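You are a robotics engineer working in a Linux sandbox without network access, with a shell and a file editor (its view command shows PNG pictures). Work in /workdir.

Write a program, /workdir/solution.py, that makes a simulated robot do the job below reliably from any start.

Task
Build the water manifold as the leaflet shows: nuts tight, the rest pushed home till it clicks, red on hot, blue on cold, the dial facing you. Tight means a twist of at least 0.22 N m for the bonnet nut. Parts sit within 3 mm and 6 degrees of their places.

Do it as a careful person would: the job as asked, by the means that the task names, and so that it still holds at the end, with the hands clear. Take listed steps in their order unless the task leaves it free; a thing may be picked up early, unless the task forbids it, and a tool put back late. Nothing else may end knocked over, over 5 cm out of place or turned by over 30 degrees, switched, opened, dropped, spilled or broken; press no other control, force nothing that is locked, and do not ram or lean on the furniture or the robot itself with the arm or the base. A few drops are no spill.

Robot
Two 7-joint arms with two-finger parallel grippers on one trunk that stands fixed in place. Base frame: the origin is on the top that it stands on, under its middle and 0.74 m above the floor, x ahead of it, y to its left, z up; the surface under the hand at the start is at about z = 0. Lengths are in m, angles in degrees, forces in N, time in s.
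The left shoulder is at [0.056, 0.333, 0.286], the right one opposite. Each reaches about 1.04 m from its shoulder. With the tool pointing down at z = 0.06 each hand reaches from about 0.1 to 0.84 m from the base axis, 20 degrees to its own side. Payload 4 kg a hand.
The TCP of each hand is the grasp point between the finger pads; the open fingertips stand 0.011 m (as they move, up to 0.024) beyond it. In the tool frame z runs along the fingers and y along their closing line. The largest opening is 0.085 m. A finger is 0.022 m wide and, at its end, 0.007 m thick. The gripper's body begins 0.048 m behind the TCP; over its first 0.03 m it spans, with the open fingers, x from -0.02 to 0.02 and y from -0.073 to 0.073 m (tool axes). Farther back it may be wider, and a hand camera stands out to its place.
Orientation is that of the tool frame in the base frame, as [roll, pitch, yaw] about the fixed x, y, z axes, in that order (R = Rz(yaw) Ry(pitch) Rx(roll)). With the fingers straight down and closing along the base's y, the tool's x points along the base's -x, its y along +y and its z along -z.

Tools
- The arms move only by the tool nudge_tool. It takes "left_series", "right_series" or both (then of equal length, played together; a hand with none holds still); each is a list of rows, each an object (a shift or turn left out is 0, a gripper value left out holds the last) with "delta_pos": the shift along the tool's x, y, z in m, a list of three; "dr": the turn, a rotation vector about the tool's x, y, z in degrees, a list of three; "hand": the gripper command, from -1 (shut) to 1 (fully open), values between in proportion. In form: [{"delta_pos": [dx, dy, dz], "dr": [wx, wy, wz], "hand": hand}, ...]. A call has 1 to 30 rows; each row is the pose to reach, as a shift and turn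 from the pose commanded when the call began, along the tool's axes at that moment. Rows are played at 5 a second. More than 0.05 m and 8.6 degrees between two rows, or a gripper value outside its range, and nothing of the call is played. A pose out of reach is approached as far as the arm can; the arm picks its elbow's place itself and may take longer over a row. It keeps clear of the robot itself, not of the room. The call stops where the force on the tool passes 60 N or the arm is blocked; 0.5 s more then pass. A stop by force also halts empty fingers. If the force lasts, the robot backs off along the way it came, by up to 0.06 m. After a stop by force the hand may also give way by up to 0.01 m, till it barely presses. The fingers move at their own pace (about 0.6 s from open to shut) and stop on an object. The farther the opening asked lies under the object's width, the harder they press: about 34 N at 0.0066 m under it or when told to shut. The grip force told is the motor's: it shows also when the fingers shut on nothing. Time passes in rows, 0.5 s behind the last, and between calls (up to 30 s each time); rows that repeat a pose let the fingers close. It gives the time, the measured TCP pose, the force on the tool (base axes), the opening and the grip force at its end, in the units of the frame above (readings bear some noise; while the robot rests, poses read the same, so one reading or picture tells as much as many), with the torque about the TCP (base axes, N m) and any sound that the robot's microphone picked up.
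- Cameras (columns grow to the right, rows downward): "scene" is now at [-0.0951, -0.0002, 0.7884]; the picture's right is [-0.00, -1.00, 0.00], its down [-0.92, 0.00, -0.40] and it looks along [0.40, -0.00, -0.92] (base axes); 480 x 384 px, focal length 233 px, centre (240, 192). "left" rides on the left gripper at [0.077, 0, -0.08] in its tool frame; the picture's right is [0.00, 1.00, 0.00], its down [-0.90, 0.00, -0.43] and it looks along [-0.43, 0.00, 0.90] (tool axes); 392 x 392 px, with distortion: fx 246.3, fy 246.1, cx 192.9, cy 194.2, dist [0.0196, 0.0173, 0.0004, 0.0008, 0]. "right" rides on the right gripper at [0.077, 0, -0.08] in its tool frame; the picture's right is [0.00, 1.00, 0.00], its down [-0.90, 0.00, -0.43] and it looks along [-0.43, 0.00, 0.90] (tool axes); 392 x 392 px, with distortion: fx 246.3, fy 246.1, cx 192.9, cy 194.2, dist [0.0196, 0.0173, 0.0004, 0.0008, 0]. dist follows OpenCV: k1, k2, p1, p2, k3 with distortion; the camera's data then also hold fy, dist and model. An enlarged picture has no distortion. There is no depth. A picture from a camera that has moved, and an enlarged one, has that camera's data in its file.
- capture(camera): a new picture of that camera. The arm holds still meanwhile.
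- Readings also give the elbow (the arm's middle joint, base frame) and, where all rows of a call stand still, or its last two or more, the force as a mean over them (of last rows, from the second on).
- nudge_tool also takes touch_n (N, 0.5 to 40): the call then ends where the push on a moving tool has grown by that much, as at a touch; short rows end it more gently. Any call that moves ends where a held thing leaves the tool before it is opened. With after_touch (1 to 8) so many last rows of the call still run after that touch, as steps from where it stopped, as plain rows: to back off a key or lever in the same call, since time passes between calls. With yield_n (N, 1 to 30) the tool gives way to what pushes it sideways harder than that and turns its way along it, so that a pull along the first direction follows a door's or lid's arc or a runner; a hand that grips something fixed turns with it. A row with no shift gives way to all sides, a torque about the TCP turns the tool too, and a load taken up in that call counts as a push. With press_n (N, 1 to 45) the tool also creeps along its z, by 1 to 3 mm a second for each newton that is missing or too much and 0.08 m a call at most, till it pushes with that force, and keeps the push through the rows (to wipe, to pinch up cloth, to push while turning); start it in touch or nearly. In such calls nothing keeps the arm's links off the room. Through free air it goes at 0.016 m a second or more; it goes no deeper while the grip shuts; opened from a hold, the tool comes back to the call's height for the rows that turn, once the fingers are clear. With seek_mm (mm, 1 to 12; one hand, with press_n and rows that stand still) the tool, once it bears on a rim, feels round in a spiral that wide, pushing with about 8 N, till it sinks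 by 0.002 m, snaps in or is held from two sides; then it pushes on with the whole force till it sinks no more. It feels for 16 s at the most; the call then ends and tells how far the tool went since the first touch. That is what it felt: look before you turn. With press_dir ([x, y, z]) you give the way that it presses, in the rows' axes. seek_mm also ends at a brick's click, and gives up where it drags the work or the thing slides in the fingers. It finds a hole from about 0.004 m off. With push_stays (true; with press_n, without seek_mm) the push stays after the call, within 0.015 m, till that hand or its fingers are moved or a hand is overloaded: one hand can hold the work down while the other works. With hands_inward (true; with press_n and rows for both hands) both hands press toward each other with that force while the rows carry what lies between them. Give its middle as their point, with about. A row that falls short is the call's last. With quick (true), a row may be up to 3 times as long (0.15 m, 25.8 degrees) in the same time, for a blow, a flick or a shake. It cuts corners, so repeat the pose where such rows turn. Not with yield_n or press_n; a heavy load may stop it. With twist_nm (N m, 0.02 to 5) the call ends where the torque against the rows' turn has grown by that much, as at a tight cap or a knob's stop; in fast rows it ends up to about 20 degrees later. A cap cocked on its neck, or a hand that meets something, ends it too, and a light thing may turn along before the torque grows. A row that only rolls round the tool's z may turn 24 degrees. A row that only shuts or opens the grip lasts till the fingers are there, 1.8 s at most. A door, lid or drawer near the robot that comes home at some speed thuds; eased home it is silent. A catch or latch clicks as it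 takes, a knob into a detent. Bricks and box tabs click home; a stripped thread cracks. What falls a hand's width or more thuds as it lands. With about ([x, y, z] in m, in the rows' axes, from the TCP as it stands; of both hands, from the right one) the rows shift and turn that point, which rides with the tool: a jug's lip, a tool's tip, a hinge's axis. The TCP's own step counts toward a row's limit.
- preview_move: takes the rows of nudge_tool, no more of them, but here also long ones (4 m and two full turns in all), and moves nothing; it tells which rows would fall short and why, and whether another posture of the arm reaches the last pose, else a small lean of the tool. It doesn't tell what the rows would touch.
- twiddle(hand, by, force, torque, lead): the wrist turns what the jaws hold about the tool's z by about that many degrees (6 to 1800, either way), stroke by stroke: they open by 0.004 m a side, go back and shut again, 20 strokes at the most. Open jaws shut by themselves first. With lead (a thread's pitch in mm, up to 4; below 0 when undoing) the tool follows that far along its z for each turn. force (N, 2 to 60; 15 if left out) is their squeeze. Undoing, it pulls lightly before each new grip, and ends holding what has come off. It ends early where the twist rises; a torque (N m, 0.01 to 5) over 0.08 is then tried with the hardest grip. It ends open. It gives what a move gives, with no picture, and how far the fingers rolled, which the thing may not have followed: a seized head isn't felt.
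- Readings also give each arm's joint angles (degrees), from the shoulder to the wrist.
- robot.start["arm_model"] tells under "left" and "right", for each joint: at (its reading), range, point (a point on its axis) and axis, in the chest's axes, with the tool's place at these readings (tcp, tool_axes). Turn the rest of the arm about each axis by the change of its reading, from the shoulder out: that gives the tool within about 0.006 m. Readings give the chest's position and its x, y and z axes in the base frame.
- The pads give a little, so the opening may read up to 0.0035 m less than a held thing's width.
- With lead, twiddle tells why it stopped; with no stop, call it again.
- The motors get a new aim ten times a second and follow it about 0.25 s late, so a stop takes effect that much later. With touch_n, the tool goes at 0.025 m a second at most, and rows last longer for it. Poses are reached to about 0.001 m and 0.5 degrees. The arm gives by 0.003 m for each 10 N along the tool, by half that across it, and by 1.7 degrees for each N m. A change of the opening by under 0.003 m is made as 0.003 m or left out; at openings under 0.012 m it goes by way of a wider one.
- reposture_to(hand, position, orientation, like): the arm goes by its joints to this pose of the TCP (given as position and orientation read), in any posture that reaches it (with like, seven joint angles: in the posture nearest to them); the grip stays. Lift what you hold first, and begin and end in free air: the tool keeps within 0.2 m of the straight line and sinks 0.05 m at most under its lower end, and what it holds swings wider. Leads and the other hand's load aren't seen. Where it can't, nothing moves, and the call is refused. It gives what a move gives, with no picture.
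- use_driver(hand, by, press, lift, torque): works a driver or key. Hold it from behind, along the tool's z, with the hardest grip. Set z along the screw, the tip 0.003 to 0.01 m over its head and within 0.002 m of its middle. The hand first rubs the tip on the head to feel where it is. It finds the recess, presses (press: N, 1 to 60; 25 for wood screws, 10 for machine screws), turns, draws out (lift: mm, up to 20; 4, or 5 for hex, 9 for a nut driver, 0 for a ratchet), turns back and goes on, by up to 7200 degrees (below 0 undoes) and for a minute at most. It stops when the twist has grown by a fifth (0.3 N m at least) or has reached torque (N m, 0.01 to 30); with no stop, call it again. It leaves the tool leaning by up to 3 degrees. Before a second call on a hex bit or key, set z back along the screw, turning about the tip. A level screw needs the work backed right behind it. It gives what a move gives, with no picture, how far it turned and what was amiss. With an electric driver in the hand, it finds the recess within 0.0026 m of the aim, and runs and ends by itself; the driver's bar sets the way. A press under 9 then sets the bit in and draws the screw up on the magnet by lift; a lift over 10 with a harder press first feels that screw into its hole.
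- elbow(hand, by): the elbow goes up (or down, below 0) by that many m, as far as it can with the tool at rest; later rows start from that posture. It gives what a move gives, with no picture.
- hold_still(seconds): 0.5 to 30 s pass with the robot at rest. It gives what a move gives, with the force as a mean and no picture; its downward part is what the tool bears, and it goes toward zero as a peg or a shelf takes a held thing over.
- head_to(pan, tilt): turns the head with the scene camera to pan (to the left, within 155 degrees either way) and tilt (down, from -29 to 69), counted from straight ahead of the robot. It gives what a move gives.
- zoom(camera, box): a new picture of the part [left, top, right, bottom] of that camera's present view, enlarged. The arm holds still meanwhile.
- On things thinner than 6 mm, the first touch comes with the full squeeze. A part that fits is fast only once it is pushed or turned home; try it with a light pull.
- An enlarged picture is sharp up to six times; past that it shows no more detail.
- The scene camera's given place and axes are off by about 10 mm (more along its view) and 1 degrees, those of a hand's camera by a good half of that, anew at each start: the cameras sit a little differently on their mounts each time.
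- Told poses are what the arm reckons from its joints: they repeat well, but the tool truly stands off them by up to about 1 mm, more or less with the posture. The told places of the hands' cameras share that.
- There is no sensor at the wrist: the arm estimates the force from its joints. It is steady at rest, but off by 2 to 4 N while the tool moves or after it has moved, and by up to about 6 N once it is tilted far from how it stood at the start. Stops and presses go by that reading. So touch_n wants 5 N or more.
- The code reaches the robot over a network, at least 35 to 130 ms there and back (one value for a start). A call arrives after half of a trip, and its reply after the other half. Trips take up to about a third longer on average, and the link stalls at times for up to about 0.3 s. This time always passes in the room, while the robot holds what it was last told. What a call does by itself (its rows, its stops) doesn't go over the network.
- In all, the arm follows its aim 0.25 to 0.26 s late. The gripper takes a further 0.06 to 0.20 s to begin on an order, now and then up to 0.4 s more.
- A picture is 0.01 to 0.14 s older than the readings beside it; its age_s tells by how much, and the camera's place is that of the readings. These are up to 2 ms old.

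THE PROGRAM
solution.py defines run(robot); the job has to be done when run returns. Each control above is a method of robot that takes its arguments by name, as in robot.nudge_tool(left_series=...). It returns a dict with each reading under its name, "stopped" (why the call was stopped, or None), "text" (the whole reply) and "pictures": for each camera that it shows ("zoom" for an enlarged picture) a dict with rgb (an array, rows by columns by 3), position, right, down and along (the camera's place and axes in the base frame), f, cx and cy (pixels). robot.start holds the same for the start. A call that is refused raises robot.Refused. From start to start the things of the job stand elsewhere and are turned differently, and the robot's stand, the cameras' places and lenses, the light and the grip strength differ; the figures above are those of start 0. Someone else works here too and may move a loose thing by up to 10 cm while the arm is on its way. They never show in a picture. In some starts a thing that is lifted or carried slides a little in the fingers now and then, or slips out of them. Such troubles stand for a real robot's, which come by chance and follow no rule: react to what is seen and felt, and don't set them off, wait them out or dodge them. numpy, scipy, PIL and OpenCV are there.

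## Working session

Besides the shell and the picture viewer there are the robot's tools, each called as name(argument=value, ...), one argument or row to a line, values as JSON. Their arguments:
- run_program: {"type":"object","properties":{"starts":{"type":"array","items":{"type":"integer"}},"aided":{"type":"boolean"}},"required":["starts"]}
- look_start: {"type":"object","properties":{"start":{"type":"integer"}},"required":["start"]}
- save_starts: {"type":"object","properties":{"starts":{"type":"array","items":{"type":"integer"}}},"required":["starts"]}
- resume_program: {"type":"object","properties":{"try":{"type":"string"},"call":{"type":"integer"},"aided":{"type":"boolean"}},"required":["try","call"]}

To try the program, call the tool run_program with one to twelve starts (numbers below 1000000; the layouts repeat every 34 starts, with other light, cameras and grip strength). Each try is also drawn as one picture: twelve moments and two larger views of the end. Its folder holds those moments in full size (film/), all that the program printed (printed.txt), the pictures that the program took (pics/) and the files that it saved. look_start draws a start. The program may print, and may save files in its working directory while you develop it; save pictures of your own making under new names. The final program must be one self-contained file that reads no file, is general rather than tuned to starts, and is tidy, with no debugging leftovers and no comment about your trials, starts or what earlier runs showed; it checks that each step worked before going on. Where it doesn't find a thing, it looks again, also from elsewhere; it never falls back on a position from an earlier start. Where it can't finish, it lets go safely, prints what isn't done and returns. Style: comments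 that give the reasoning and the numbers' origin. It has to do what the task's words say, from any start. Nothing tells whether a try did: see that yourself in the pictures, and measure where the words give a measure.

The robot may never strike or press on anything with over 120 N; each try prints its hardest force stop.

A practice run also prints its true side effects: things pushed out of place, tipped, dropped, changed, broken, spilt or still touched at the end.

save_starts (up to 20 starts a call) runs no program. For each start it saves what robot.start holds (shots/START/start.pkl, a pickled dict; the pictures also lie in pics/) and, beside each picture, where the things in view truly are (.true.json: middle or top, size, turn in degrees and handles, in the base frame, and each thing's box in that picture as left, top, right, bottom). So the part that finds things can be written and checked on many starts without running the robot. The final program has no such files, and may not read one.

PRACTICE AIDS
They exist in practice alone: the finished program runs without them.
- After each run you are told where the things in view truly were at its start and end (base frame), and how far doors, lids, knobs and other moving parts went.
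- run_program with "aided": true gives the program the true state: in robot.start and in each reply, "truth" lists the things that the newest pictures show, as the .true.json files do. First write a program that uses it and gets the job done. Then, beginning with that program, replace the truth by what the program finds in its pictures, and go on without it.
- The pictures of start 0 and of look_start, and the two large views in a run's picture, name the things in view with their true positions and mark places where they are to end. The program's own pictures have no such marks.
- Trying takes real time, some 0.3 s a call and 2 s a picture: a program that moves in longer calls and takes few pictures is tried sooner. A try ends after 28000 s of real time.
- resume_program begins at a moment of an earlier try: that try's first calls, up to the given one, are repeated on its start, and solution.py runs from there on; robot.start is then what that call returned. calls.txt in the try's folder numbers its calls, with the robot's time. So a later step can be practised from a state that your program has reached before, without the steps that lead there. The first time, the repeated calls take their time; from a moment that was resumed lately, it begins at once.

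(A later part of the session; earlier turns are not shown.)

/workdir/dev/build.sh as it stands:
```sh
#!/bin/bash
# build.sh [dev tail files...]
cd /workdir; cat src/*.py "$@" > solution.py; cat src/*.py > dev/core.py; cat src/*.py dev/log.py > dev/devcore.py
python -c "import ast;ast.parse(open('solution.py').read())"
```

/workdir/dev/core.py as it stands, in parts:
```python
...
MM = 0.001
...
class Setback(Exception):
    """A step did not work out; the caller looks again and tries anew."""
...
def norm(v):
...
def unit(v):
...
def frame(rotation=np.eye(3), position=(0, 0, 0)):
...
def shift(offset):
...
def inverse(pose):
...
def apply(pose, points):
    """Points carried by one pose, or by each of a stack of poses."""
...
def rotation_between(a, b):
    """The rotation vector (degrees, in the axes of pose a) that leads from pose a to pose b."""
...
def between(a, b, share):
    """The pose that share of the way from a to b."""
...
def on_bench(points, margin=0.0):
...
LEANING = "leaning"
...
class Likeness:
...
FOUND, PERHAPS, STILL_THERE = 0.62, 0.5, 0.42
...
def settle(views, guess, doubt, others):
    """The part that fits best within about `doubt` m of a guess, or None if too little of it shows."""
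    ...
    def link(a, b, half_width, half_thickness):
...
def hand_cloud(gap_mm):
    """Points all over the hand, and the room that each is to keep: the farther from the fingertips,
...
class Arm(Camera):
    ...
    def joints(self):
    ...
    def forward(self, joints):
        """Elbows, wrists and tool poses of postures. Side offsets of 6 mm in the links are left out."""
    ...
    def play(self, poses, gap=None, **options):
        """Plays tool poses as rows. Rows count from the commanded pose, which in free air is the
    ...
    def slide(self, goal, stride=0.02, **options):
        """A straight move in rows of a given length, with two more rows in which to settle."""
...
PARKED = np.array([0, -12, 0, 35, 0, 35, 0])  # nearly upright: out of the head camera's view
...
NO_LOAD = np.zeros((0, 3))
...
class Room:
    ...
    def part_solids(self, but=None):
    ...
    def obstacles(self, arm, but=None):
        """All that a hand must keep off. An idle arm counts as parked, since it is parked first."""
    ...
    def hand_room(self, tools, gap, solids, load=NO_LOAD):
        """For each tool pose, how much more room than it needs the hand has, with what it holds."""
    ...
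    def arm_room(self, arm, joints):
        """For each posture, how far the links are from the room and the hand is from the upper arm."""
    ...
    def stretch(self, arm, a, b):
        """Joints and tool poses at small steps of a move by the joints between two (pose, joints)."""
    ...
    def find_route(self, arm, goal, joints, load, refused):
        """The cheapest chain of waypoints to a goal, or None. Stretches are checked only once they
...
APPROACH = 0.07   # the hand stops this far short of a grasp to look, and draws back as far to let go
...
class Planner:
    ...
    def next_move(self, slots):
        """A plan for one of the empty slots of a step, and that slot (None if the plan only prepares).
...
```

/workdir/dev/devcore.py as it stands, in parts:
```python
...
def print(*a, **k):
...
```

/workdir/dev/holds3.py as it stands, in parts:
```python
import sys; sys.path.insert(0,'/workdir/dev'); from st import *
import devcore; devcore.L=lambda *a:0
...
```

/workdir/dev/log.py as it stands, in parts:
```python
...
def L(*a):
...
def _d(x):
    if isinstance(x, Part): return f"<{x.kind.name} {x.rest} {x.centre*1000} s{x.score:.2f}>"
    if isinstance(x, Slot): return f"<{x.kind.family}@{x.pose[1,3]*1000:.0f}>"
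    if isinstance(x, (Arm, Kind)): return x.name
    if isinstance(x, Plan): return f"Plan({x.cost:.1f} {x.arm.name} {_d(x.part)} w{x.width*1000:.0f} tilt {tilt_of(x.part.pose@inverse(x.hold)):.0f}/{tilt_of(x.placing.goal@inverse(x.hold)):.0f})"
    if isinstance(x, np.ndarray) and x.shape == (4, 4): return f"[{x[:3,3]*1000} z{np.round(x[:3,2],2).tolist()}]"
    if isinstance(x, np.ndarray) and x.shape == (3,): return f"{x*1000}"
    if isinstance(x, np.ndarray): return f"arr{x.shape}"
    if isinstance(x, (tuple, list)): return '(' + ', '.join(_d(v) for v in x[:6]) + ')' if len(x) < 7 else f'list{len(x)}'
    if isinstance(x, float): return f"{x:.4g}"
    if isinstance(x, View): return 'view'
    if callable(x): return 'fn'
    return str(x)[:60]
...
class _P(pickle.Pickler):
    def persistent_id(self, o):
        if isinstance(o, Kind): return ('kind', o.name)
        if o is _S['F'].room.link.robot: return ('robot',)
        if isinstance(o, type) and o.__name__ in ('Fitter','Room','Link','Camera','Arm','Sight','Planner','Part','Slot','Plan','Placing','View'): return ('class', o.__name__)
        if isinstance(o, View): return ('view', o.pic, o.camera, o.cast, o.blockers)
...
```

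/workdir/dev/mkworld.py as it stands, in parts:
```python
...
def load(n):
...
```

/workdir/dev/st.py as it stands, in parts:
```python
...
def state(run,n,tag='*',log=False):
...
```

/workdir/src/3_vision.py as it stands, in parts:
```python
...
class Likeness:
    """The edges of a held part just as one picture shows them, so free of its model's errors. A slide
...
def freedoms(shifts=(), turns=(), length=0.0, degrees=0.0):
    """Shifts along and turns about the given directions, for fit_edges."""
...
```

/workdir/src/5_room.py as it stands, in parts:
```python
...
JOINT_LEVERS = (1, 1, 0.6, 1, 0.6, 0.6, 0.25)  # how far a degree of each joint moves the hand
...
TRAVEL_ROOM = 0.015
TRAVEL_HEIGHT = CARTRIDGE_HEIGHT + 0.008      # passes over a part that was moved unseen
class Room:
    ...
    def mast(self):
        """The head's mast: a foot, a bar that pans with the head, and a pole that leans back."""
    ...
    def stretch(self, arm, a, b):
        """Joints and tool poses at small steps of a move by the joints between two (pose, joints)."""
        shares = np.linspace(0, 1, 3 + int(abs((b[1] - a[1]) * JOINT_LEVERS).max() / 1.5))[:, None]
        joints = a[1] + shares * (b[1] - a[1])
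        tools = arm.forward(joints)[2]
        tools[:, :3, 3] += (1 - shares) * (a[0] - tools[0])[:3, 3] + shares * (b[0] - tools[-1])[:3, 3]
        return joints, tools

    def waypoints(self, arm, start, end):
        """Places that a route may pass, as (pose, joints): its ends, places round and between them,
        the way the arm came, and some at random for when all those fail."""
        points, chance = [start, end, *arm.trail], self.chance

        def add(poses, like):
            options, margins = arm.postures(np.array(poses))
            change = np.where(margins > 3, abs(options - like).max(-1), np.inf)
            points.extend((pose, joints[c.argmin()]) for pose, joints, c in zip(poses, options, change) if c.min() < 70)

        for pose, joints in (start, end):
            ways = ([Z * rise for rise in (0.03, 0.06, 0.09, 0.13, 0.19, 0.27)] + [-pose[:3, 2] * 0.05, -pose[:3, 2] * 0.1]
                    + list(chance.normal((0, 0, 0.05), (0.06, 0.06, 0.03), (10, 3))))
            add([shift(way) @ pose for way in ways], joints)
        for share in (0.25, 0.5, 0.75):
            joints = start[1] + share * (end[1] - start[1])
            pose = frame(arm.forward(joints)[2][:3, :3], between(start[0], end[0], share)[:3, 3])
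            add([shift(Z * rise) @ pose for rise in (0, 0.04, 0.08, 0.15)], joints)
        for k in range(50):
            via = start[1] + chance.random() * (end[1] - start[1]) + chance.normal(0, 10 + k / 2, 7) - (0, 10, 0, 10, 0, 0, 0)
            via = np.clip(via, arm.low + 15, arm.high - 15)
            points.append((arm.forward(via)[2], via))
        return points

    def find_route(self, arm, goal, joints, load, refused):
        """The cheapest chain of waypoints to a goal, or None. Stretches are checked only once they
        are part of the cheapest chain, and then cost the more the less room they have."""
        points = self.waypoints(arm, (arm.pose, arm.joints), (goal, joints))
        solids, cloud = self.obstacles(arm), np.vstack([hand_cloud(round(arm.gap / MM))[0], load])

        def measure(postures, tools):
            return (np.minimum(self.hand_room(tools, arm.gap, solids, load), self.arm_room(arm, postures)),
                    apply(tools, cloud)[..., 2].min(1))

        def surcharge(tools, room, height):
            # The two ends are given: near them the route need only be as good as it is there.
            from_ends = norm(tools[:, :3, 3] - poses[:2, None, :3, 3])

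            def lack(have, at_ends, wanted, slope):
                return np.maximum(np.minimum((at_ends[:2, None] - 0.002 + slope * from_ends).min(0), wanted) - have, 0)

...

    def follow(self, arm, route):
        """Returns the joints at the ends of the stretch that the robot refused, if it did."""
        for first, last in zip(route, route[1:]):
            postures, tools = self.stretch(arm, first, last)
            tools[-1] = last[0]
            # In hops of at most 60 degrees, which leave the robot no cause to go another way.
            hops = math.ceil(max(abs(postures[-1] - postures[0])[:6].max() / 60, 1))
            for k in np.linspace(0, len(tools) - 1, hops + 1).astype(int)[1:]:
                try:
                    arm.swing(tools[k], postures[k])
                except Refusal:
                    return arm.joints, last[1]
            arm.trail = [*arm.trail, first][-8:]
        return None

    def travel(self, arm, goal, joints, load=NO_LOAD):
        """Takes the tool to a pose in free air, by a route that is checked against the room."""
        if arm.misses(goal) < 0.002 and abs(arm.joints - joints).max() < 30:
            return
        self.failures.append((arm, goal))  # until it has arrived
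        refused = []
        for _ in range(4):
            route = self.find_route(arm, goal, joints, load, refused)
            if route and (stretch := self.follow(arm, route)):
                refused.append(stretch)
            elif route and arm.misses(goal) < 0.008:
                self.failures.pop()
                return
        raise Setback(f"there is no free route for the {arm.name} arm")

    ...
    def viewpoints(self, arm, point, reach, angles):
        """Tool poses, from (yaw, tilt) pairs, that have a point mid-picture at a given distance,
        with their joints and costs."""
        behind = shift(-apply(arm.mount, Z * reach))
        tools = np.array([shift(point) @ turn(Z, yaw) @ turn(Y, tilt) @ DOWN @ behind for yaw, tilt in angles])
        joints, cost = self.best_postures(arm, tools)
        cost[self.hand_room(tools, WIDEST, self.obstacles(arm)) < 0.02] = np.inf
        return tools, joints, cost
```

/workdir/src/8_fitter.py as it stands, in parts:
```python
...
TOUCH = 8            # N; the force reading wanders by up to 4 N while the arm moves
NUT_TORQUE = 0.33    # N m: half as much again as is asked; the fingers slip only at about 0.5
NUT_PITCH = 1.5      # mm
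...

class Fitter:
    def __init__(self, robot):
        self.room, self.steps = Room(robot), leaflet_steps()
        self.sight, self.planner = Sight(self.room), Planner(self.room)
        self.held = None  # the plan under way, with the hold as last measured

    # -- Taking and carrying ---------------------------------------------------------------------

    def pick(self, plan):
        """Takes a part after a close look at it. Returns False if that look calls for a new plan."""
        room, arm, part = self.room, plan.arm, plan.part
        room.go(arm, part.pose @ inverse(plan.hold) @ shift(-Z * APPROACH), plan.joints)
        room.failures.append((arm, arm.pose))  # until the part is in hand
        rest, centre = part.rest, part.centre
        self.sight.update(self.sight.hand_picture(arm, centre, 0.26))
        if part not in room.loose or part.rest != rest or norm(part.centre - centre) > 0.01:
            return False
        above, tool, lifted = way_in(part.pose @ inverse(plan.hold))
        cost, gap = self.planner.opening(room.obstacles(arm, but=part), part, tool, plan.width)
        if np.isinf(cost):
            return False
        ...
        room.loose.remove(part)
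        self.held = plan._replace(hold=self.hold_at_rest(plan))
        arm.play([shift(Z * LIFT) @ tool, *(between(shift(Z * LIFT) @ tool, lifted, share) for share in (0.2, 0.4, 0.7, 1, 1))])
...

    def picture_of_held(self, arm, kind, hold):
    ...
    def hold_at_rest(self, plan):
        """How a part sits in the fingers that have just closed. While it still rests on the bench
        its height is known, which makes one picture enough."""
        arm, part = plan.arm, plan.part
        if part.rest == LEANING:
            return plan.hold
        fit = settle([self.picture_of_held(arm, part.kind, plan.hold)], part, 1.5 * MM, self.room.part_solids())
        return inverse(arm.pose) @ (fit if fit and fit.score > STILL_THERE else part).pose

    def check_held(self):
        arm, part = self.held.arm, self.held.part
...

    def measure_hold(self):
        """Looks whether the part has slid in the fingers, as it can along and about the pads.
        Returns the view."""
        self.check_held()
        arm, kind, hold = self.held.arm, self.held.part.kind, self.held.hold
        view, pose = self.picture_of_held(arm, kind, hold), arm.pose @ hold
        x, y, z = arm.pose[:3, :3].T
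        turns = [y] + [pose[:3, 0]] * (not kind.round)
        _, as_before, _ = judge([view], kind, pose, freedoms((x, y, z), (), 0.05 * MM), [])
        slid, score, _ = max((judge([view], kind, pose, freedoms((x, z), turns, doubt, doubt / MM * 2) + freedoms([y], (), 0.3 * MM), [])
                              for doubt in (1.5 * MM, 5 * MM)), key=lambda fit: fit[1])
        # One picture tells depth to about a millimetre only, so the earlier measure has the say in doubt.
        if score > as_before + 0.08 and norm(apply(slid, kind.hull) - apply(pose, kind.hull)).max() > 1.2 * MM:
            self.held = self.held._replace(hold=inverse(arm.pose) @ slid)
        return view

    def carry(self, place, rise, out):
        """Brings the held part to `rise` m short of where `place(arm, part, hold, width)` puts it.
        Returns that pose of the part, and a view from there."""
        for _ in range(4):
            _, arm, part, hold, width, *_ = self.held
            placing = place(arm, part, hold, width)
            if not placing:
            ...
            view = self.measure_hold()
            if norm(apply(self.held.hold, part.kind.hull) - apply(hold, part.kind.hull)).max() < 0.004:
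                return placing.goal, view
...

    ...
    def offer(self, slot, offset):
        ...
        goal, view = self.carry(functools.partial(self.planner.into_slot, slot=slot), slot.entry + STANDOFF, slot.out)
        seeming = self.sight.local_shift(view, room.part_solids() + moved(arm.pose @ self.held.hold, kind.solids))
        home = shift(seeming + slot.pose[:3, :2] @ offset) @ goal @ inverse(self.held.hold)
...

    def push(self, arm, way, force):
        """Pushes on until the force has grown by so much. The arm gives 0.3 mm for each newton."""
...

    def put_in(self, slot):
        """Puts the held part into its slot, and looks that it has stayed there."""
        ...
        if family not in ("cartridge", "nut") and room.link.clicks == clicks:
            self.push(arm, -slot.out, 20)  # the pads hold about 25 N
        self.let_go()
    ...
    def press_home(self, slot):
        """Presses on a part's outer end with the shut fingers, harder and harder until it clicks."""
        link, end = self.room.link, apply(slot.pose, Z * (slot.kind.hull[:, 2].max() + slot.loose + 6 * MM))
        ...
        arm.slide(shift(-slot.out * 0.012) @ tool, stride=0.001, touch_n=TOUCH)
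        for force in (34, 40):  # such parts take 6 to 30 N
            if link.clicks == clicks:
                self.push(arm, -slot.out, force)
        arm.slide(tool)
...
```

```bash
cd /workdir; cat > /tmp/e.py <<'E'
import sys; sys.path.insert(0,'/workdir/dev'); from ed import *
f='8_fitter.py'
sub(f,'''

class Fitter:''','''
# The sway of a fingertip that presses. A stub that has stopped short droops by 4 mm and jams; the
# first of these places is up for it.
SWAY = np.array([(2, 0), (4, 0), (5, 0), (5, 2), (3, 3), (3, 0), (3, -3), (5, -2), (7, 0), (3, 0), (0, 3), (0, 0), (0, -3), (0, 0)]) * MM

Held = collections.namedtuple("Held", "arm part hold width likeness sure")  # sure: the hold is known to about 1 mm


class Fitter:''')
sub(f,"self.held = None  # the plan under way, with the hold as last measured","self.held = None")
sub(f,"self.held = plan._replace(hold=self.hold_at_rest(plan))","self.held = self.hold_at_rest(plan)")
cut(f,"        arm, part = plan.arm, plan.part\n        if part.rest == LEANING:","    def check_held",'''        arm, part = plan.arm, plan.part
        view = self.picture_of_held(arm, part.kind, plan.hold)
        fit = settle([view], part, 1.5 * MM, self.room.part_solids())
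        pose = (fit if fit and fit.score > STILL_THERE else part).pose
        return Held(arm, part, inverse(arm.pose) @ pose, plan.width, Likeness(view, part.kind, pose), part.rest != LEANING)

''')
cut(f,"    def measure_hold","    def carry(",'''    def measure_hold(self):
        """Looks whether the part has slid down between the pads or turned about them. Returns the view."""
        self.check_held()
        arm, part, hold, _, likeness, sure = self.held
        view, pose, y = self.picture_of_held(arm, part.kind, hold), arm.pose @ hold, arm.pose[:3, 1]
        fall = unit(y * y[2] - Z)

        def fit(doubt):
            ways = freedoms([fall], [y], doubt, doubt / MM) + freedoms([np.cross(y, fall)], (), 0.15 * doubt)
            return fit_edges([view], likeness, pose, ways)

        as_before = fit(0.02 * MM)[1]
        slid, score, _ = max(fit(1.5 * MM), fit(5 * MM), key=lambda result: result[1])
        # A change of background alone lets a wrong pose gain up to 0.2. Of a stub only the two ends
        # show, which tells that it has slid but not well how.
        if score > as_before + 0.25:
            self.held = self.held._replace(hold=inverse(arm.pose) @ slid, sure=sure and score > 0.6 and part.kind.family != "stub")
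        elif 0 < as_before < 0.35:
            self.held = self.held._replace(sure=False)
        return view

''')
sub(f,"_, arm, part, hold, width, *_ = self.held","arm, part, hold, width, *_ = self.held")
sub(f,'''            if norm(apply(self.held.hold, part.kind.hull) - apply(hold, part.kind.hull)).max() < 0.004:''',
'''            if not self.held.sure or norm(apply(self.held.hold, part.kind.hull) - apply(hold, part.kind.hull)).max() < 0.004:''')
sub(f,'''        seeming = self.sight.local_shift''','''        if not self.held.sure:
            arm.slide(shift(slot.out * 0.015) @ arm.pose)
            raise Setback(f"the {kind.name} has shifted in the fingers, and is to be taken anew")
        seeming = self.sight.local_shift''')
cut(f,"    def push(","    def put_in(",'''    def push(self, slot):
        """Pushes the held part on with 20 N, which is about what the pads hold, and eases off again."""
        arm = self.held.arm
        give = 0.45 * MM if slot.out[2] > 0.5 else 0.75 * MM  # per newton, along and across the tool
        goal = shift(-slot.out * (4 * MM + 20 * give)) @ arm.pose
        if arm.slide(goal, stride=0.001, touch_n=20):  # with no stop, the arm is still aiming at the goal
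            arm.play([arm.pose @ inverse(goal) @ arm.pose] * 3)

''')
sub(f,"self.push(arm, -slot.out, 20)  # the pads hold about 25 N","self.push(slot)")
cut(f,"        for force in (34, 40):","        if link.clicks == clicks:\n            self.confirm",'''        for sway in (np.zeros((10, 2)), SWAY):
            if link.clicks == clicks:
                arm.play([shift(slot.pose[:3, :2] @ place) @ arm.pose for place in sway], press_n=PRESS,
                         press_dir=(-slot.out @ arm.pose[:3, :3]).tolist())
        arm.play([shift(slot.out * back) @ arm.pose for back in (0.015, 0.03, 0.04, 0.04, 0.04)])  # a press aims that deep
        arm.slide(shift(Z * APPROACH) @ arm.pose)
''')
sub(f,'''"""Presses on a part's outer end with the shut fingers, harder and harder until it clicks."""''','''"""Presses on a part's outer end with the shut fingers until it clicks."""''')
sub(f,"NUT_TORQUE = ","PRESS = 38           # N; push fits take up to 30 N\nNUT_TORQUE = ")
E
python /tmp/e.py; sed -i "s/('Fitter','Room','Link','Camera','Arm','Sight','Planner','Part','Slot','Plan','Placing','View')/('Fitter','Room','Link','Camera','Arm','Sight','Planner','Part','Slot','Plan','Placing','View','Held','Likeness')/; s/^    if isinstance(x, Plan): return/    if isinstance(x, Held): return f\"Held({_d(x.hold)} n{len(x.likeness.outline[0])} {x.sure})\"\n    if isinstance(x, Plan): return/" dev/log.py
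cat >> dev/log.py <<'E'
_fe = fit_edges
def fit_edges(views, model, pose, *a, **k):
    r = _fe(views, model, pose, *a, **k)
    if isinstance(model, Likeness): L(f"like moved {(apply(r[0],model.centre)-apply(pose,model.centre))*1000} turned {norm(rotation_between(pose,r[0])):.1f} score {r[1]:.2f}")
    return r
E
dev/build.sh dev/log.py; sed -n 910,930p runs/021_start3/log.txt | cut -c1-200; sed -n 424,452p runs/021_start4/log.txt | cut -c1-200;  sed -n 40,46p runs/021_start4/log.txt | cut -c1-200; sed -n 1115,1135p runs/021_start5/log.txt | cut -c1-200; ls runs/021_start{2,3,4,5}/*fail*
```

```text
 423   1438   836  =take_stock  missing []
 423   1438   836  next_move (<gauge@-3>)
 423   1438   838  =next_move (Plan(4.2 left <pressure gauge face down [-258.7 -179.9   11. ] s0.72> w50 tilt 60/33), <gauge@-3>) 
 423   1438   838  pick Plan(4.2 left <pressure gauge face down [-258.7 -179.9   11. ] s0.72> w50 tilt 60/33)
 423   1438   838    travel left [[-344.5 -152.    57.6] z[0.84, -0.22, -0.5]] arr(7,) arr(0, 3)
 423   1438   855    !travel: there is no free route for the left arm
 423   1438   855  !pick: there is no free route for the left arm
 423   1438   855  PRINT Setback: there is no free route for the left arm.
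 423   1438   855  take_stock (pressure gauge)
 423   1438   855  =take_stock  missing []
 423   1438   855  next_move (<gauge@-3>)
 423   1438   857  =next_move (Plan(4.3 right <pressure gauge face down [-258.7 -179.9   11. ] s0.72> w50 tilt 60/33), <gauge@-3>) 
 423   1438   857  pick Plan(4.3 right <pressure gauge face down [-258.7 -179.9   11. ] s0.72> w50 tilt 60/33)
 423   1438   857    travel left [[ -16.3  334.6 1151. ] z[0.85, 0.0, 0.53]] arr(7,)
 425   1464   864    travel right [[-344.5 -152.    57.6] z[0.84, -0.22, -0.5]] arr(7,) arr(0, 3)
 425   1464   887    !travel: there is no free route for the right arm
 425   1464   887  !pick: there is no free route for the right arm
 425   1464   887  PRINT Setback: there is no free route for the right arm.
 425   1464   887  take_stock (pressure gauge)
 425   1464   887  =take_stock  missing []
 425   1464   887  next_move (<gauge@-3>)
 201    926   598  =take_stock  missing []
 201    926   598  next_move (<wheel@135>, <wheel@68>, <wheel@-68>, <wheel@-135>)
 201    926   598  =next_move (Plan(1.0 right <red valve wheel upright [-130.9  458.     9.5] s0.94> w40 tilt 15/15), <wheel@135>) 
 201    926   598  pick Plan(1.0 right <red valve wheel upright [-130.9  458.     9.5] s0.94> w40 tilt 15/15)
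 201    926   598    travel right [[-130.7  480.    94.9] z[-0.0, -0.26, -0.97]] arr(7,) arr(0, 3)
 201    926   618    !travel: there is no free route for the right arm
 201    926   618  !pick: there is no free route for the right arm
 201    926   618  PRINT Setback: there is no free route for the right arm.
 201    926   618  take_stock (red valve wheel, red valve wheel, blue valve wheel, blue valve wheel)
 201    926   618  =take_stock  missing []
 201    926   618  next_move (<wheel@135>, <wheel@68>, <wheel@-68>, <wheel@-135>)
 201    926   619  =next_move (Plan(1.0 right <red valve wheel upright [-130.9  458.     9.5] s0.94> w40 tilt 15/15), <wheel@135>) 
 201    926   619  pick Plan(1.0 right <red valve wheel upright [-130.9  458.     9.5] s0.94> w40 tilt 15/15)
 201    926   619    travel right [[-130.7  480.    94.9] z[-0.0, -0.26, -0.97]] arr(7,) arr(0, 3)
 201    926   640    !travel: there is no free route for the right arm
 201    926   640  !pick: there is no free route for the right arm
 201    926   640  PRINT Setback: there is no free route for the right arm.
 201    926   641  take_stock (red valve wheel, red valve wheel, blue valve wheel, blue valve wheel)
 201    926   641  =take_stock  missing []
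 201    926   641  next_move (<wheel@135>, <wheel@68>, <wheel@-68>, <wheel@-135>)
 201    926   641  =next_move (Plan(1.0 right <red valve wheel upright [-130.9  458.     9.5] s0.94> w40 tilt 15/15), <wheel@135>) 
 201    926   641  pick Plan(1.0 right <red valve wheel upright [-130.9  458.     9.5] s0.94> w40 tilt 15/15)
 201    926   641    travel right [[-119.8  477.    94.9] z[-0.13, -0.22, -0.97]] arr(7,) arr(0, 3)
 205    965   654    . view right pick
 206    966   655    . nudge r n3  p[-121.   477.6   95.1] gap 56.0 f[0.4 1.  0.5]
 207    970   656    . nudge r n17 {'touch_n': 8} p[-129.4  460.7   26.8] gap 56.0 f[0.3 2.3 0.4]
 208    972   657    . nudge r n2  p[-129.3  460.8   26.9] gap 38.8 f[0.4 2.1 0.7]
 208    972   657    hold_at_rest Plan(1.0 right <red valve wheel upright [-131.7  458.2    9.5] s0.89> w40 tilt 15/15)
 209    972   657      . view right hold_at_rest
  41     95   101      =survey  missing ['blue valve wheel']
  41     95   101      look_closer
  41     95   101        travel right [[-177.1  507.5  158.8] z[0.17, -0.3, -0.94]] arr(7,) arr(0, 3)
  41     95   118        !travel: there is no free route for the right arm
  41     95   118      !look_closer: there is no free route for the right arm
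  41     95   118      PRINT A view of the bench is left out: there is no free route for the right arm.
  41     95   118      look_closer
 516   1718  1008      . nudge l n8  p[-198.   -98.1   93.3] gap 58.8 f[ 0.8  0.6 -3.6]
 517   1718  1008    . view left put_down
 517   1718  1009  take_stock (pressure gauge)
 517   1718  1009  =take_stock  missing []
 517   1718  1009  next_move (<gauge@-3>)
 517   1718  1011  =next_move (Plan(3.2 left <pressure gauge face down [-199.4 -100.4   11. ] s0.79> w50 tilt 60/30), <gauge@-3>) 
 517   1718  1011  pick Plan(3.2 left <pressure gauge face down [-199.4 -100.4   11. ] s0.79> w50 tilt 60/30)
 517   1718  1011    travel left [[-278.  -145.6   57.6] z[0.75, 0.43, -0.5]] arr(7,) arr(0, 3)
 517   1718  1029    !travel: there is no free route for the left arm
 517   1718  1029  !pick: there is no free route for the left arm
 517   1718  1029  PRINT Setback: there is no free route for the left arm.
 517   1718  1029  take_stock (pressure gauge)
 517   1718  1029  =take_stock  missing []
 517   1718  1029  next_move (<gauge@-3>)
 517   1718  1032  =next_move (Plan(5.2 left <pressure gauge face down [-199.4 -100.4   11. ] s0.79> w50 tilt 60/30), <gauge@-3>) 
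 517   1718  1032  pick Plan(5.2 left <pressure gauge face down [-199.4 -100.4   11. ] s0.79> w50 tilt 60/30)
 517   1718  1032    travel left [[-278.  -145.6   57.6] z[0.75, 0.43, -0.5]] arr(7,) arr(0, 3)
 517   1718  1050    !travel: there is no free route for the left arm
 517   1718  1050  !pick: there is no free route for the left arm
 517   1718  1050  PRINT Setback: there is no free route for the left arm.
 517   1718  1050  take_stock (pressure gauge)
runs/021_start2/state_0192_fail.pk
runs/021_start2/state_0359_fail.pk
runs/021_start2/state_0375_fail.pk
runs/021_start2/state_0390_fail.pk
runs/021_start2/state_0419_fail.pk
runs/021_start2/state_0442_fail.pk
runs/021_start2/state_0519_fail.pk
runs/021_start2/state_0529_fail.pk
runs/021_start2/state_0538_fail.pk
runs/021_start3/state_0423_fail.pk
runs/021_start3/state_0425_fail.pk
runs/021_start4/state_0201_fail.pk
runs/021_start4/state_0266_fail.pk
runs/021_start5/state_0397_fail.pk
runs/021_start5/state_0409_fail.pk
runs/021_start5/state_0461_fail.pk
runs/021_start5/state_0517_fail.pk
```

```bash
cd /workdir; cat > dev/routecases.py <<'E'
import sys; sys.path.insert(0,'/workdir/dev'); from st import *
def pickcase(run,n,tag='adv',clear=True):
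    F=state(run,n,tag); room=F.room; room.failures=[]
    slots=next(ss for ss in F.steps if any(not s.done for s in ss)); room.turn_head=lambda *a:0
    plan,slot=F.planner.next_move([s for s in slots if not s.part])
    return F,plan.arm,plan.part.pose@inverse(plan.hold)@shift(-Z*APPROACH),plan.joints
def parkcase(run,n,side):
    F=state(run,n,'fail'); arm=F.room.arms[side]; j=PARKED+(0,0,0,0,0,0,90*np.sign(arm.joints[6])); return F,arm,arm.forward(j)[2],j
def cases():
    yield parkcase('021_start2',419,1)
    yield pickcase('021_start3',423,'fail')
    yield pickcase('021_start4',201,'fail')
    yield pickcase('021_start5',517,'fail')
    yield pickcase('021_start2',442,'fail')
E
dev/py <<'E'
from routecases import *
np.set_printoptions(precision=0,suppress=True)
for F,arm,goal,j in cases():
    room=F.room; print(arm.name,'from',D_(arm.pose),arm.joints,'to',D_(goal),j,'base',apply(inverse(arm.bench),np.zeros(3))*1000, 'pan',room.pan)
    sol=room.obstacles(arm)
    P,T=room.stretch(arm,(arm.pose,arm.joints),(goal,j))
    print(' hand',room.hand_room(T,arm.gap,sol)[::4]*1000); print(' arm ',room.arm_room(arm,P)[::4]*1000)
    print(' ends',room.hand_room(T[[0,-1]],arm.gap,sol)*1000,room.arm_room(arm,P[[0,-1]])*1000)
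    t=time.time(); r=room.find_route(arm,goal,j,NO_LOAD,[]); print(' route',r and len(r),time.time()-t)
E
```

```text
right from [[-479.  373.  154.] z[0.29, 0.18, -0.94]] [136.  45.  35.  78.  -5.  59. 102.] to [[ -16. -176. 1151.] z[0.85, -0.0, 0.53]] [  0. -12.   0.  35.   0.  35.  90.] base [-374.  155.    1.] pan -16.7
 hand [ 23.  23.  -3. -54. -73. -64. -58.  -0.  23.  23.  23.  23.  23.  23.  23.  23.  23.  23.  23.  23.  23.  23.  23.  23.]
 arm  [ 39.  -2. -43. -80. -40.  -1.  37.  58.  58.  58.  58.  58.  58.  58.  58.  58.  58.  58.  58.  58.  58.  58.  58.  58.]
 ends [23. 23.] [39. 58.]
 route None 3.0925586223602295
left from [[-256. -163.   93.] z[-0.24, -0.09, -0.97]] [ 75.  39.   2.  96. -22.  46. 102.] to [[-344. -152.   58.] z[0.84, -0.22, -0.5]] [ 144.   66.   33.   93.   33.   54. -135.] base [-375.    5.    1.] pan 1.9
 hand [   23.    17.     5.     2. -1000. -1001. -1003. -1003. -1004. -1004. -1001.    -4.    13.]
 arm  [ 58.  58.  44.  10. -24. -59. -84. -61. -24.  14.  53.  58.  58.]
 ends [23. 13.] [58. 58.]
 route None 2.8574488162994385
right from [[   0. -135.  173.] z[-0.01, 0.0, -1.0]] [ 34.  26.  28. 103. -14.  56. -74.] to [[-131.  480.   95.] z[-0.0, -0.26, -0.97]] [ 138.   56.   57.   85.  -35.   74. -122.] base [-176.  355.    0.] pan -13.2
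 hand [23. 23. 23. 23. 23. 23. 23. 23. 23. 23. 23. 23. 23. 23. 18.  7. 20. 23.]
 arm  [ 58.  58.  58.  58.  58.  58.  58.  58.  58.  52.  21.  -9. -36. -53. -83. -54. -23.  12.]
 ends [23. 23.] [58. 40.]
 route None 3.6007652282714844
left from [[-198.  -98.   93.] z[-0.22, -0.13, -0.97]] [ 60.  30.  -2. 115. -24.  37. -72.] to [[-278. -146.   58.] z[0.75, 0.43, -0.5]] [ 130.   76.   46.   71.   -0.   85. -126.] base [-375.  -45.   -0.] pan 6.5
 hand [   23.    23.    11.    -5.   -11. -1000. -1002. -1002. -1002. -1001. -1000.    11.    10.]
 arm  [ 58.  58.  58.  58.  57.  20. -19. -58. -86. -55. -21.  17.  56.]
 ends [23. 10.] [58. 56.]
 route None 4.597326993942261
left from [[-113.  144.   63.] z[0.05, 0.02, -1.0]] [ 59.  33.  -3. 115.   9.  32. 109.] to [[-117.  247.   97.] z[-0.26, -0.0, -0.97]] [ 41.  27.  -0. 119. -14.  45. -30.] base [-375.  155.    0.] pan -16.7
 hand [23. 23. 23. 23. 23. 23. 23.]
 arm  [58. 58. 58. 58. 58. 58. 58.]
 ends [23. 23.] [58. 58.]
 route 3 0.04457807540893555
```

```bash
cd /workdir; cat dev/offplan.py dev/mkworld.py; ls data
```

```text
import sys; sys.path.insert(0,"/workdir/dev")
from mkworld import *
def one(n):
    cv2.setNumThreads(1); D,F=load(n); room=F.room; out=[]; T=time.time()
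    room.loose=[Part(KINDS[k],p,r,s) for k,p,r,s in pickle.load(open(f'/workdir/data/world{n}.p','rb'))]
    F.room.turn_head=lambda p,t:(out.append(f"PAN{p}") if p!=room.pan else 0,setattr(room,"pan",p))
    t=time.time(); e=F.planner.early_move(leaflet_steps()); out.append(f"early {e and (e.part.kind.family,e.part.centre.round(2).tolist())} {time.time()-t:.0f}s")
    for slots in leaflet_steps():
        row=[]
        for _ in range(10):
            if not any(p.kind is s.kind for p in room.loose for s in slots): break
            t=time.time()
            try: plan,slot=F.planner.next_move(slots)
            except Setback as e:
                row.append(f"FAIL({time.time()-t:.0f}s) {[(p.rest,p.centre.round(3).tolist(),p.pose[:2,2].round(2).tolist()) for p in room.loose if p.kind.family==slots[0].kind.family]}"); break
            tool=plan.part.pose@inverse(plan.hold); room.loose.remove(plan.part)
            row.append(f"{'' if slot else 'STAGE '}{plan.arm.name[0]}{plan.cost:.1f} t{tilt_of(tool):.0f}/{tilt_of(plan.placing.goal@inverse(plan.hold)):.0f} {time.time()-t:.0f}s")
            if slot: slots.remove(slot); room.fitted.append(Part(slot.kind,slot.pose))
            else: room.loose.append(resting_part(plan.part.kind,plan.placing.goal))
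        if row: out.append(f"{plan.part.kind.family[:4] if 'FAIL' not in row[0] else slots[0].kind.family}: "+', '.join(row))
    print(n,f'{time.time()-T:.0f}s',' | '.join(out),flush=True)
if __name__=='__main__':
    with Pool(2) as P: P.map(one,[int(a) for a in sys.argv[1:]] or [0,1,2,4,5,8,10,12,14,15,16],1)
import sys; sys.path.insert(0,"/workdir/dev")
from viz import *
from multiprocessing import Pool
class Fake:
    Refused=Exception
    def __init__(s,start): s.start=start
def load(n):
    D=pickle.load(open(f'/workdir/data/{n}.pkl','rb')); F=Fitter(Fake(D['start'])); room=F.room
    room.head.bench=D['head']
    for a,b in zip(room.arms,D['bench']): a.bench=b
    p=D['start']['pictures']['scene']; room.leaflet=moved(match_leaflet(View(p,inverse(D['head'])@camera_pose(p),colour_cast(p['rgb']),[]))[1],LEAFLET)
    return D,F
def one(n):
    cv2.setNumThreads(1); t=time.time()
    D,F=load(n)
    for tag in ('survey','close','cal'):
        for d in D['views']:
            if d['tag']==tag and F.sight.missing(): F.sight.update(View(d['pic'],d['camera'],d['cast'],d['blockers']))
        print(n,tag,len(F.room.loose),[k.name for k in F.sight.missing()],round(time.time()-t),flush=True)
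    pickle.dump([(p.kind.name,p.pose,p.rest,p.score) for p in F.room.loose],open(f'/workdir/data/world{n}.p','wb'))
if __name__=='__main__':
    with Pool(2) as P: P.map(one,[int(a) for a in sys.argv[1:]] or [0,1,2,4,5,8,10,12,14,15,16],1)
0.pkl
1.pkl
10.pkl
12.pkl
14.pkl
15.pkl
16.pkl
2.pkl
4.pkl
5.pkl
8.pkl
world0.p
world1.p
world10.p
world12.p
world14.p
world15.p
world16.p
world2.p
world4.p
world5.p
world8.p
```

```bash
cd /workdir; cat > /tmp/e.py <<'E'
import sys; sys.path.insert(0,'/workdir/dev'); from ed import *
f='5_room.py'
cut(f,"    def waypoints(","    def follow(",'''    def waypoints(self, arm, start, end):
        """Places that a route may pass, as (pose, joints): its ends, places round and between them,
        and the way the arm came."""
        points = [start, end, *arm.trail]

        def add(poses, like):
            options, margins = arm.postures(np.array(poses))
            change = np.where(margins > 3, abs(options - like).max(-1), np.inf)
            points.extend((pose, joints[c.argmin()]) for pose, joints, c in zip(poses, options, change) if c.min() < 70)

        for pose, joints in (start, end):
            ways = ([Z * rise for rise in (0.03, 0.06, 0.09, 0.13, 0.19, 0.27)] + [-pose[:3, 2] * 0.05, -pose[:3, 2] * 0.1]
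                    + list(self.chance.normal((0, 0, 0.05), (0.06, 0.06, 0.03), (10, 3))))
            add([shift(way) @ pose for way in ways], joints)
            upright = np.where([1, 0, 0, 0, 0, 0, 1], joints, PARKED)  # high enough to swing past the mast
            points += [(arm.forward(via)[2], via) for via in (upright, (upright + joints) / 2)]
        for share in (0.25, 0.5, 0.75):
            joints = start[1] + share * (end[1] - start[1])
            pose = frame(arm.forward(joints)[2][:3, :3], between(start[0], end[0], share)[:3, 3])
            add([shift(Z * rise) @ pose for rise in (0, 0.04, 0.08, 0.15)], joints)
        return points

    def route_price(self, arm, ends, load):
        """A function that tells what passing each of some postures costs: the more the less room and
        height there is. The two ends are given, so near them a route need only be as good as they are."""
        solids, cloud = self.obstacles(arm), np.vstack([hand_cloud(round(arm.gap / MM))[0], load])

        def measure(tools, postures):
            return np.array([np.minimum(self.hand_room(tools, arm.gap, solids, load), self.arm_room(arm, postures)),
                             apply(tools, cloud)[..., 2].min(1)])

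        end_poses, end_postures = map(np.array, zip(*ends))
        end_rooms, end_heights = measure(end_poses, end_postures)

        def price(tools, postures):
            room, height = measure(tools, postures)
            from_ends = norm(tools[:, :3, 3] - end_poses[:, None, :3, 3])

            def lack(have, at_ends, wanted, slope):
                return np.maximum(np.minimum((at_ends[:, None] - 0.002 + slope * from_ends).min(0), wanted) - have, 0)

            cost = 300 * lack(room, end_rooms, TRAVEL_ROOM, 0.1) + 100 * lack(height, end_heights, TRAVEL_HEIGHT, 0.5)
            cost += 2 * len(load[:1]) * ~on_bench(tools[:, :3, 3], 0.06)
            return np.where(lack(room, end_rooms, 0.003, 0.02) > 0, np.inf, cost)

        return price

    def cheapest_chain(self, arm, points, price, loaded, refused):
        """The cheapest way from the first waypoint to the second, or None. Stretches are priced only
        once they are part of the cheapest chain."""
        poses, postures = map(np.array, zip(*points))
        # A load is kept low, so that it falls little if it slips.
        heights, lengths = np.add.outer(poses[:, 2, 3], poses[:, 2, 3]), norm(poses[:, None, :3, 3] - poses[:, :3, 3])
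        cost = 0.4 + abs((postures[:, None] - postures) * JOINT_LEVERS).max(-1) / 60 + loaded * 8 * heights * (0.15 + lengths)
        unfit = np.isinf(price(poses, postures))
        cost[unfit], cost[:, unfit] = np.inf, np.inf
        for a, b in refused:
            cost[np.ix_(abs(postures - a).max(1) < 12, abs(postures - b).max(1) < 12)] = np.inf
        priced = set()
        while len(priced) < 200:
            _, before = dijkstra(cost, indices=0, return_predecessors=True)
            chain = [1]
            while chain[0] > 0:
                chain.insert(0, before[chain[0]])
            if chain[0] < 0:
                break
            fresh = [pair for pair in zip(chain, chain[1:]) if pair not in priced]
            if not fresh:
                return [points[k] for k in chain]
            for a, b in fresh:
                cost[a, b] += price(*self.stretch(arm, points[a], points[b])).max()
                priced.add((a, b))
        return None

    def explore(self, arm, points, price):
        """Waypoints for when the arm has to get round something, such as the mast. A tree of free moves
        is grown from each end, toward places near the given waypoints, until the two trees meet."""
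        def grow(chains, target):
            chain = min(chains, key=lambda chain: norm((chain[-1][1] - target[1]) * JOINT_LEVERS))
            tools, postures = self.stretch(arm, chain[-1], target)
            blocked = np.flatnonzero(price(tools, postures) > 2.9)
            if not len(blocked):
                chains.append(chain + [target])
            elif blocked[0] > 3:
                chains.append(chain + [(tools[blocked[0] - 2], postures[blocked[0] - 2])])
            return not len(blocked)

        trees = [[points[0]]], [[points[1]]]
        for k in range(400):
            target = points[self.chance.integers(len(points))]
            if k % 6 > 1:
                via = np.clip(target[1] + self.chance.normal(0, 15 + k / 10, 7), arm.low + 10, arm.high - 10)
                target = arm.forward(via)[2], via
            grow(trees[k % 2], target)
            if grow(trees[1 - k % 2], trees[k % 2][-1][-1]):
                return trees[0][-1][1:] + trees[1][-1][1:-1]
        return []

    def find_route(self, arm, goal, joints, load, refused):
        ends = [(arm.pose, arm.joints), (goal, joints)]
        points, price = self.waypoints(arm, *ends), self.route_price(arm, ends, load)
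        return (self.cheapest_chain(arm, points, price, len(load) > 0, refused)
                or self.cheapest_chain(arm, ends + self.explore(arm, points, price), price, len(load) > 0, refused))

''')
sub(f,'"""Joints and tool poses at small steps','"""Tool poses and joints at small steps')
sub(f,"        return joints, tools\n","        return tools, joints\n")
sub(f,"postures, tools = self.stretch(arm, first, last)","tools, postures = self.stretch(arm, first, last)")
sub(f,"for _ in range(4):\n            route = self.find_route","for _ in range(3):\n            route = self.find_route")
E
python /tmp/e.py; dev/build.sh dev/log.py; dev/py <<'E'
from routecases import *
np.set_printoptions(precision=0,suppress=True)
for F,arm,goal,j in cases():
    room=F.room; print(arm.name,'from',arm.joints,'to',j); arm.trail=[]
    for _ in range(3):
        t=time.time(); r=room.find_route(arm,goal,j,NO_LOAD,[]); print(' route',r and len(r),round(time.time()-t,1), r and [p[0][:3,3]*1000 for p in r[1:-1]])
E
```

```text
right from [136.  45.  35.  78.  -5.  59. 102.] to [  0. -12.   0.  35.   0.  35.  90.]
 route 4 3.5 [array([-847.,  237.,  411.]), array([-528.,   32., 1152.])]
 route 5 6.1 [array([-819.,  -96.,  577.]), array([-802.,   49.,  566.]), array([-936., -183.,  536.])]
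 route 4 4.7 [array([-1055.,  -316.,   496.]), array([-528.,   32., 1152.])]
left from [ 75.  39.   2.  96. -22.  46. 102.] to [ 144.   66.   33.   93.   33.   54. -135.]
 route 7 6.1 [array([ -35., -102.,  438.]), array([ -66.,   61., 1187.]), array([-295.,  541.,  814.]), array([-555.,  144.,  346.]), array([-566., -218.,  483.])]
 route 6 5.2 [array([-302.,   14.,  334.]), array([-236.,   46., 1151.]), array([-556.,  160., 1152.]), array([-878.,   24.,  778.])]
 route 6 5.5 [array([306.,  72., 584.]), array([-236.,   46., 1151.]), array([-591.,  419., 1169.]), array([-542., -207.,  344.])]
right from [ 34.  26.  28. 103. -14.  56. -74.] to [ 138.   56.   57.   85.  -35.   74. -122.]
 route 5 3.8 [array([-346.,  -32., 1183.]), array([-382.,  375., 1152.]), array([-500.,  755.,  682.])]
 route 5 7.6 [array([-329.,  273.,  567.]), array([-514.,  388.,  536.]), array([-127.,  649.,  341.])]
 route 4 4.4 [array([-152., -547.,  976.]), array([-742.,  510.,  625.])]
left from [ 60.  30.  -2. 115. -24.  37. -72.] to [ 130.   76.   46.   71.   -0.   85. -126.]
 route 6 8.4 [array([-167.,  511.,  742.]), array([-432.,  142.,  311.]), array([-630.,  188.,  273.]), array([-679., -261.,  302.])]
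 route 7 6.0 [array([-93., -39., 280.]), array([-294.,  224.,  366.]), array([-933.,  131.,  437.]), array([-517., -101.,  278.]), array([-278., -146.,  188.])]
 route None 8.2 None
left from [ 59.  33.  -3. 115.   9.  32. 109.] to [ 41.  27.  -0. 119. -14.  45. -30.]
 route 3 0.0 [array([-114.,  170.,  112.])]
 route 3 0.0 [array([-114.,  170.,  112.])]
 route 3 0.0 [array([-114.,  170.,  112.])]
```

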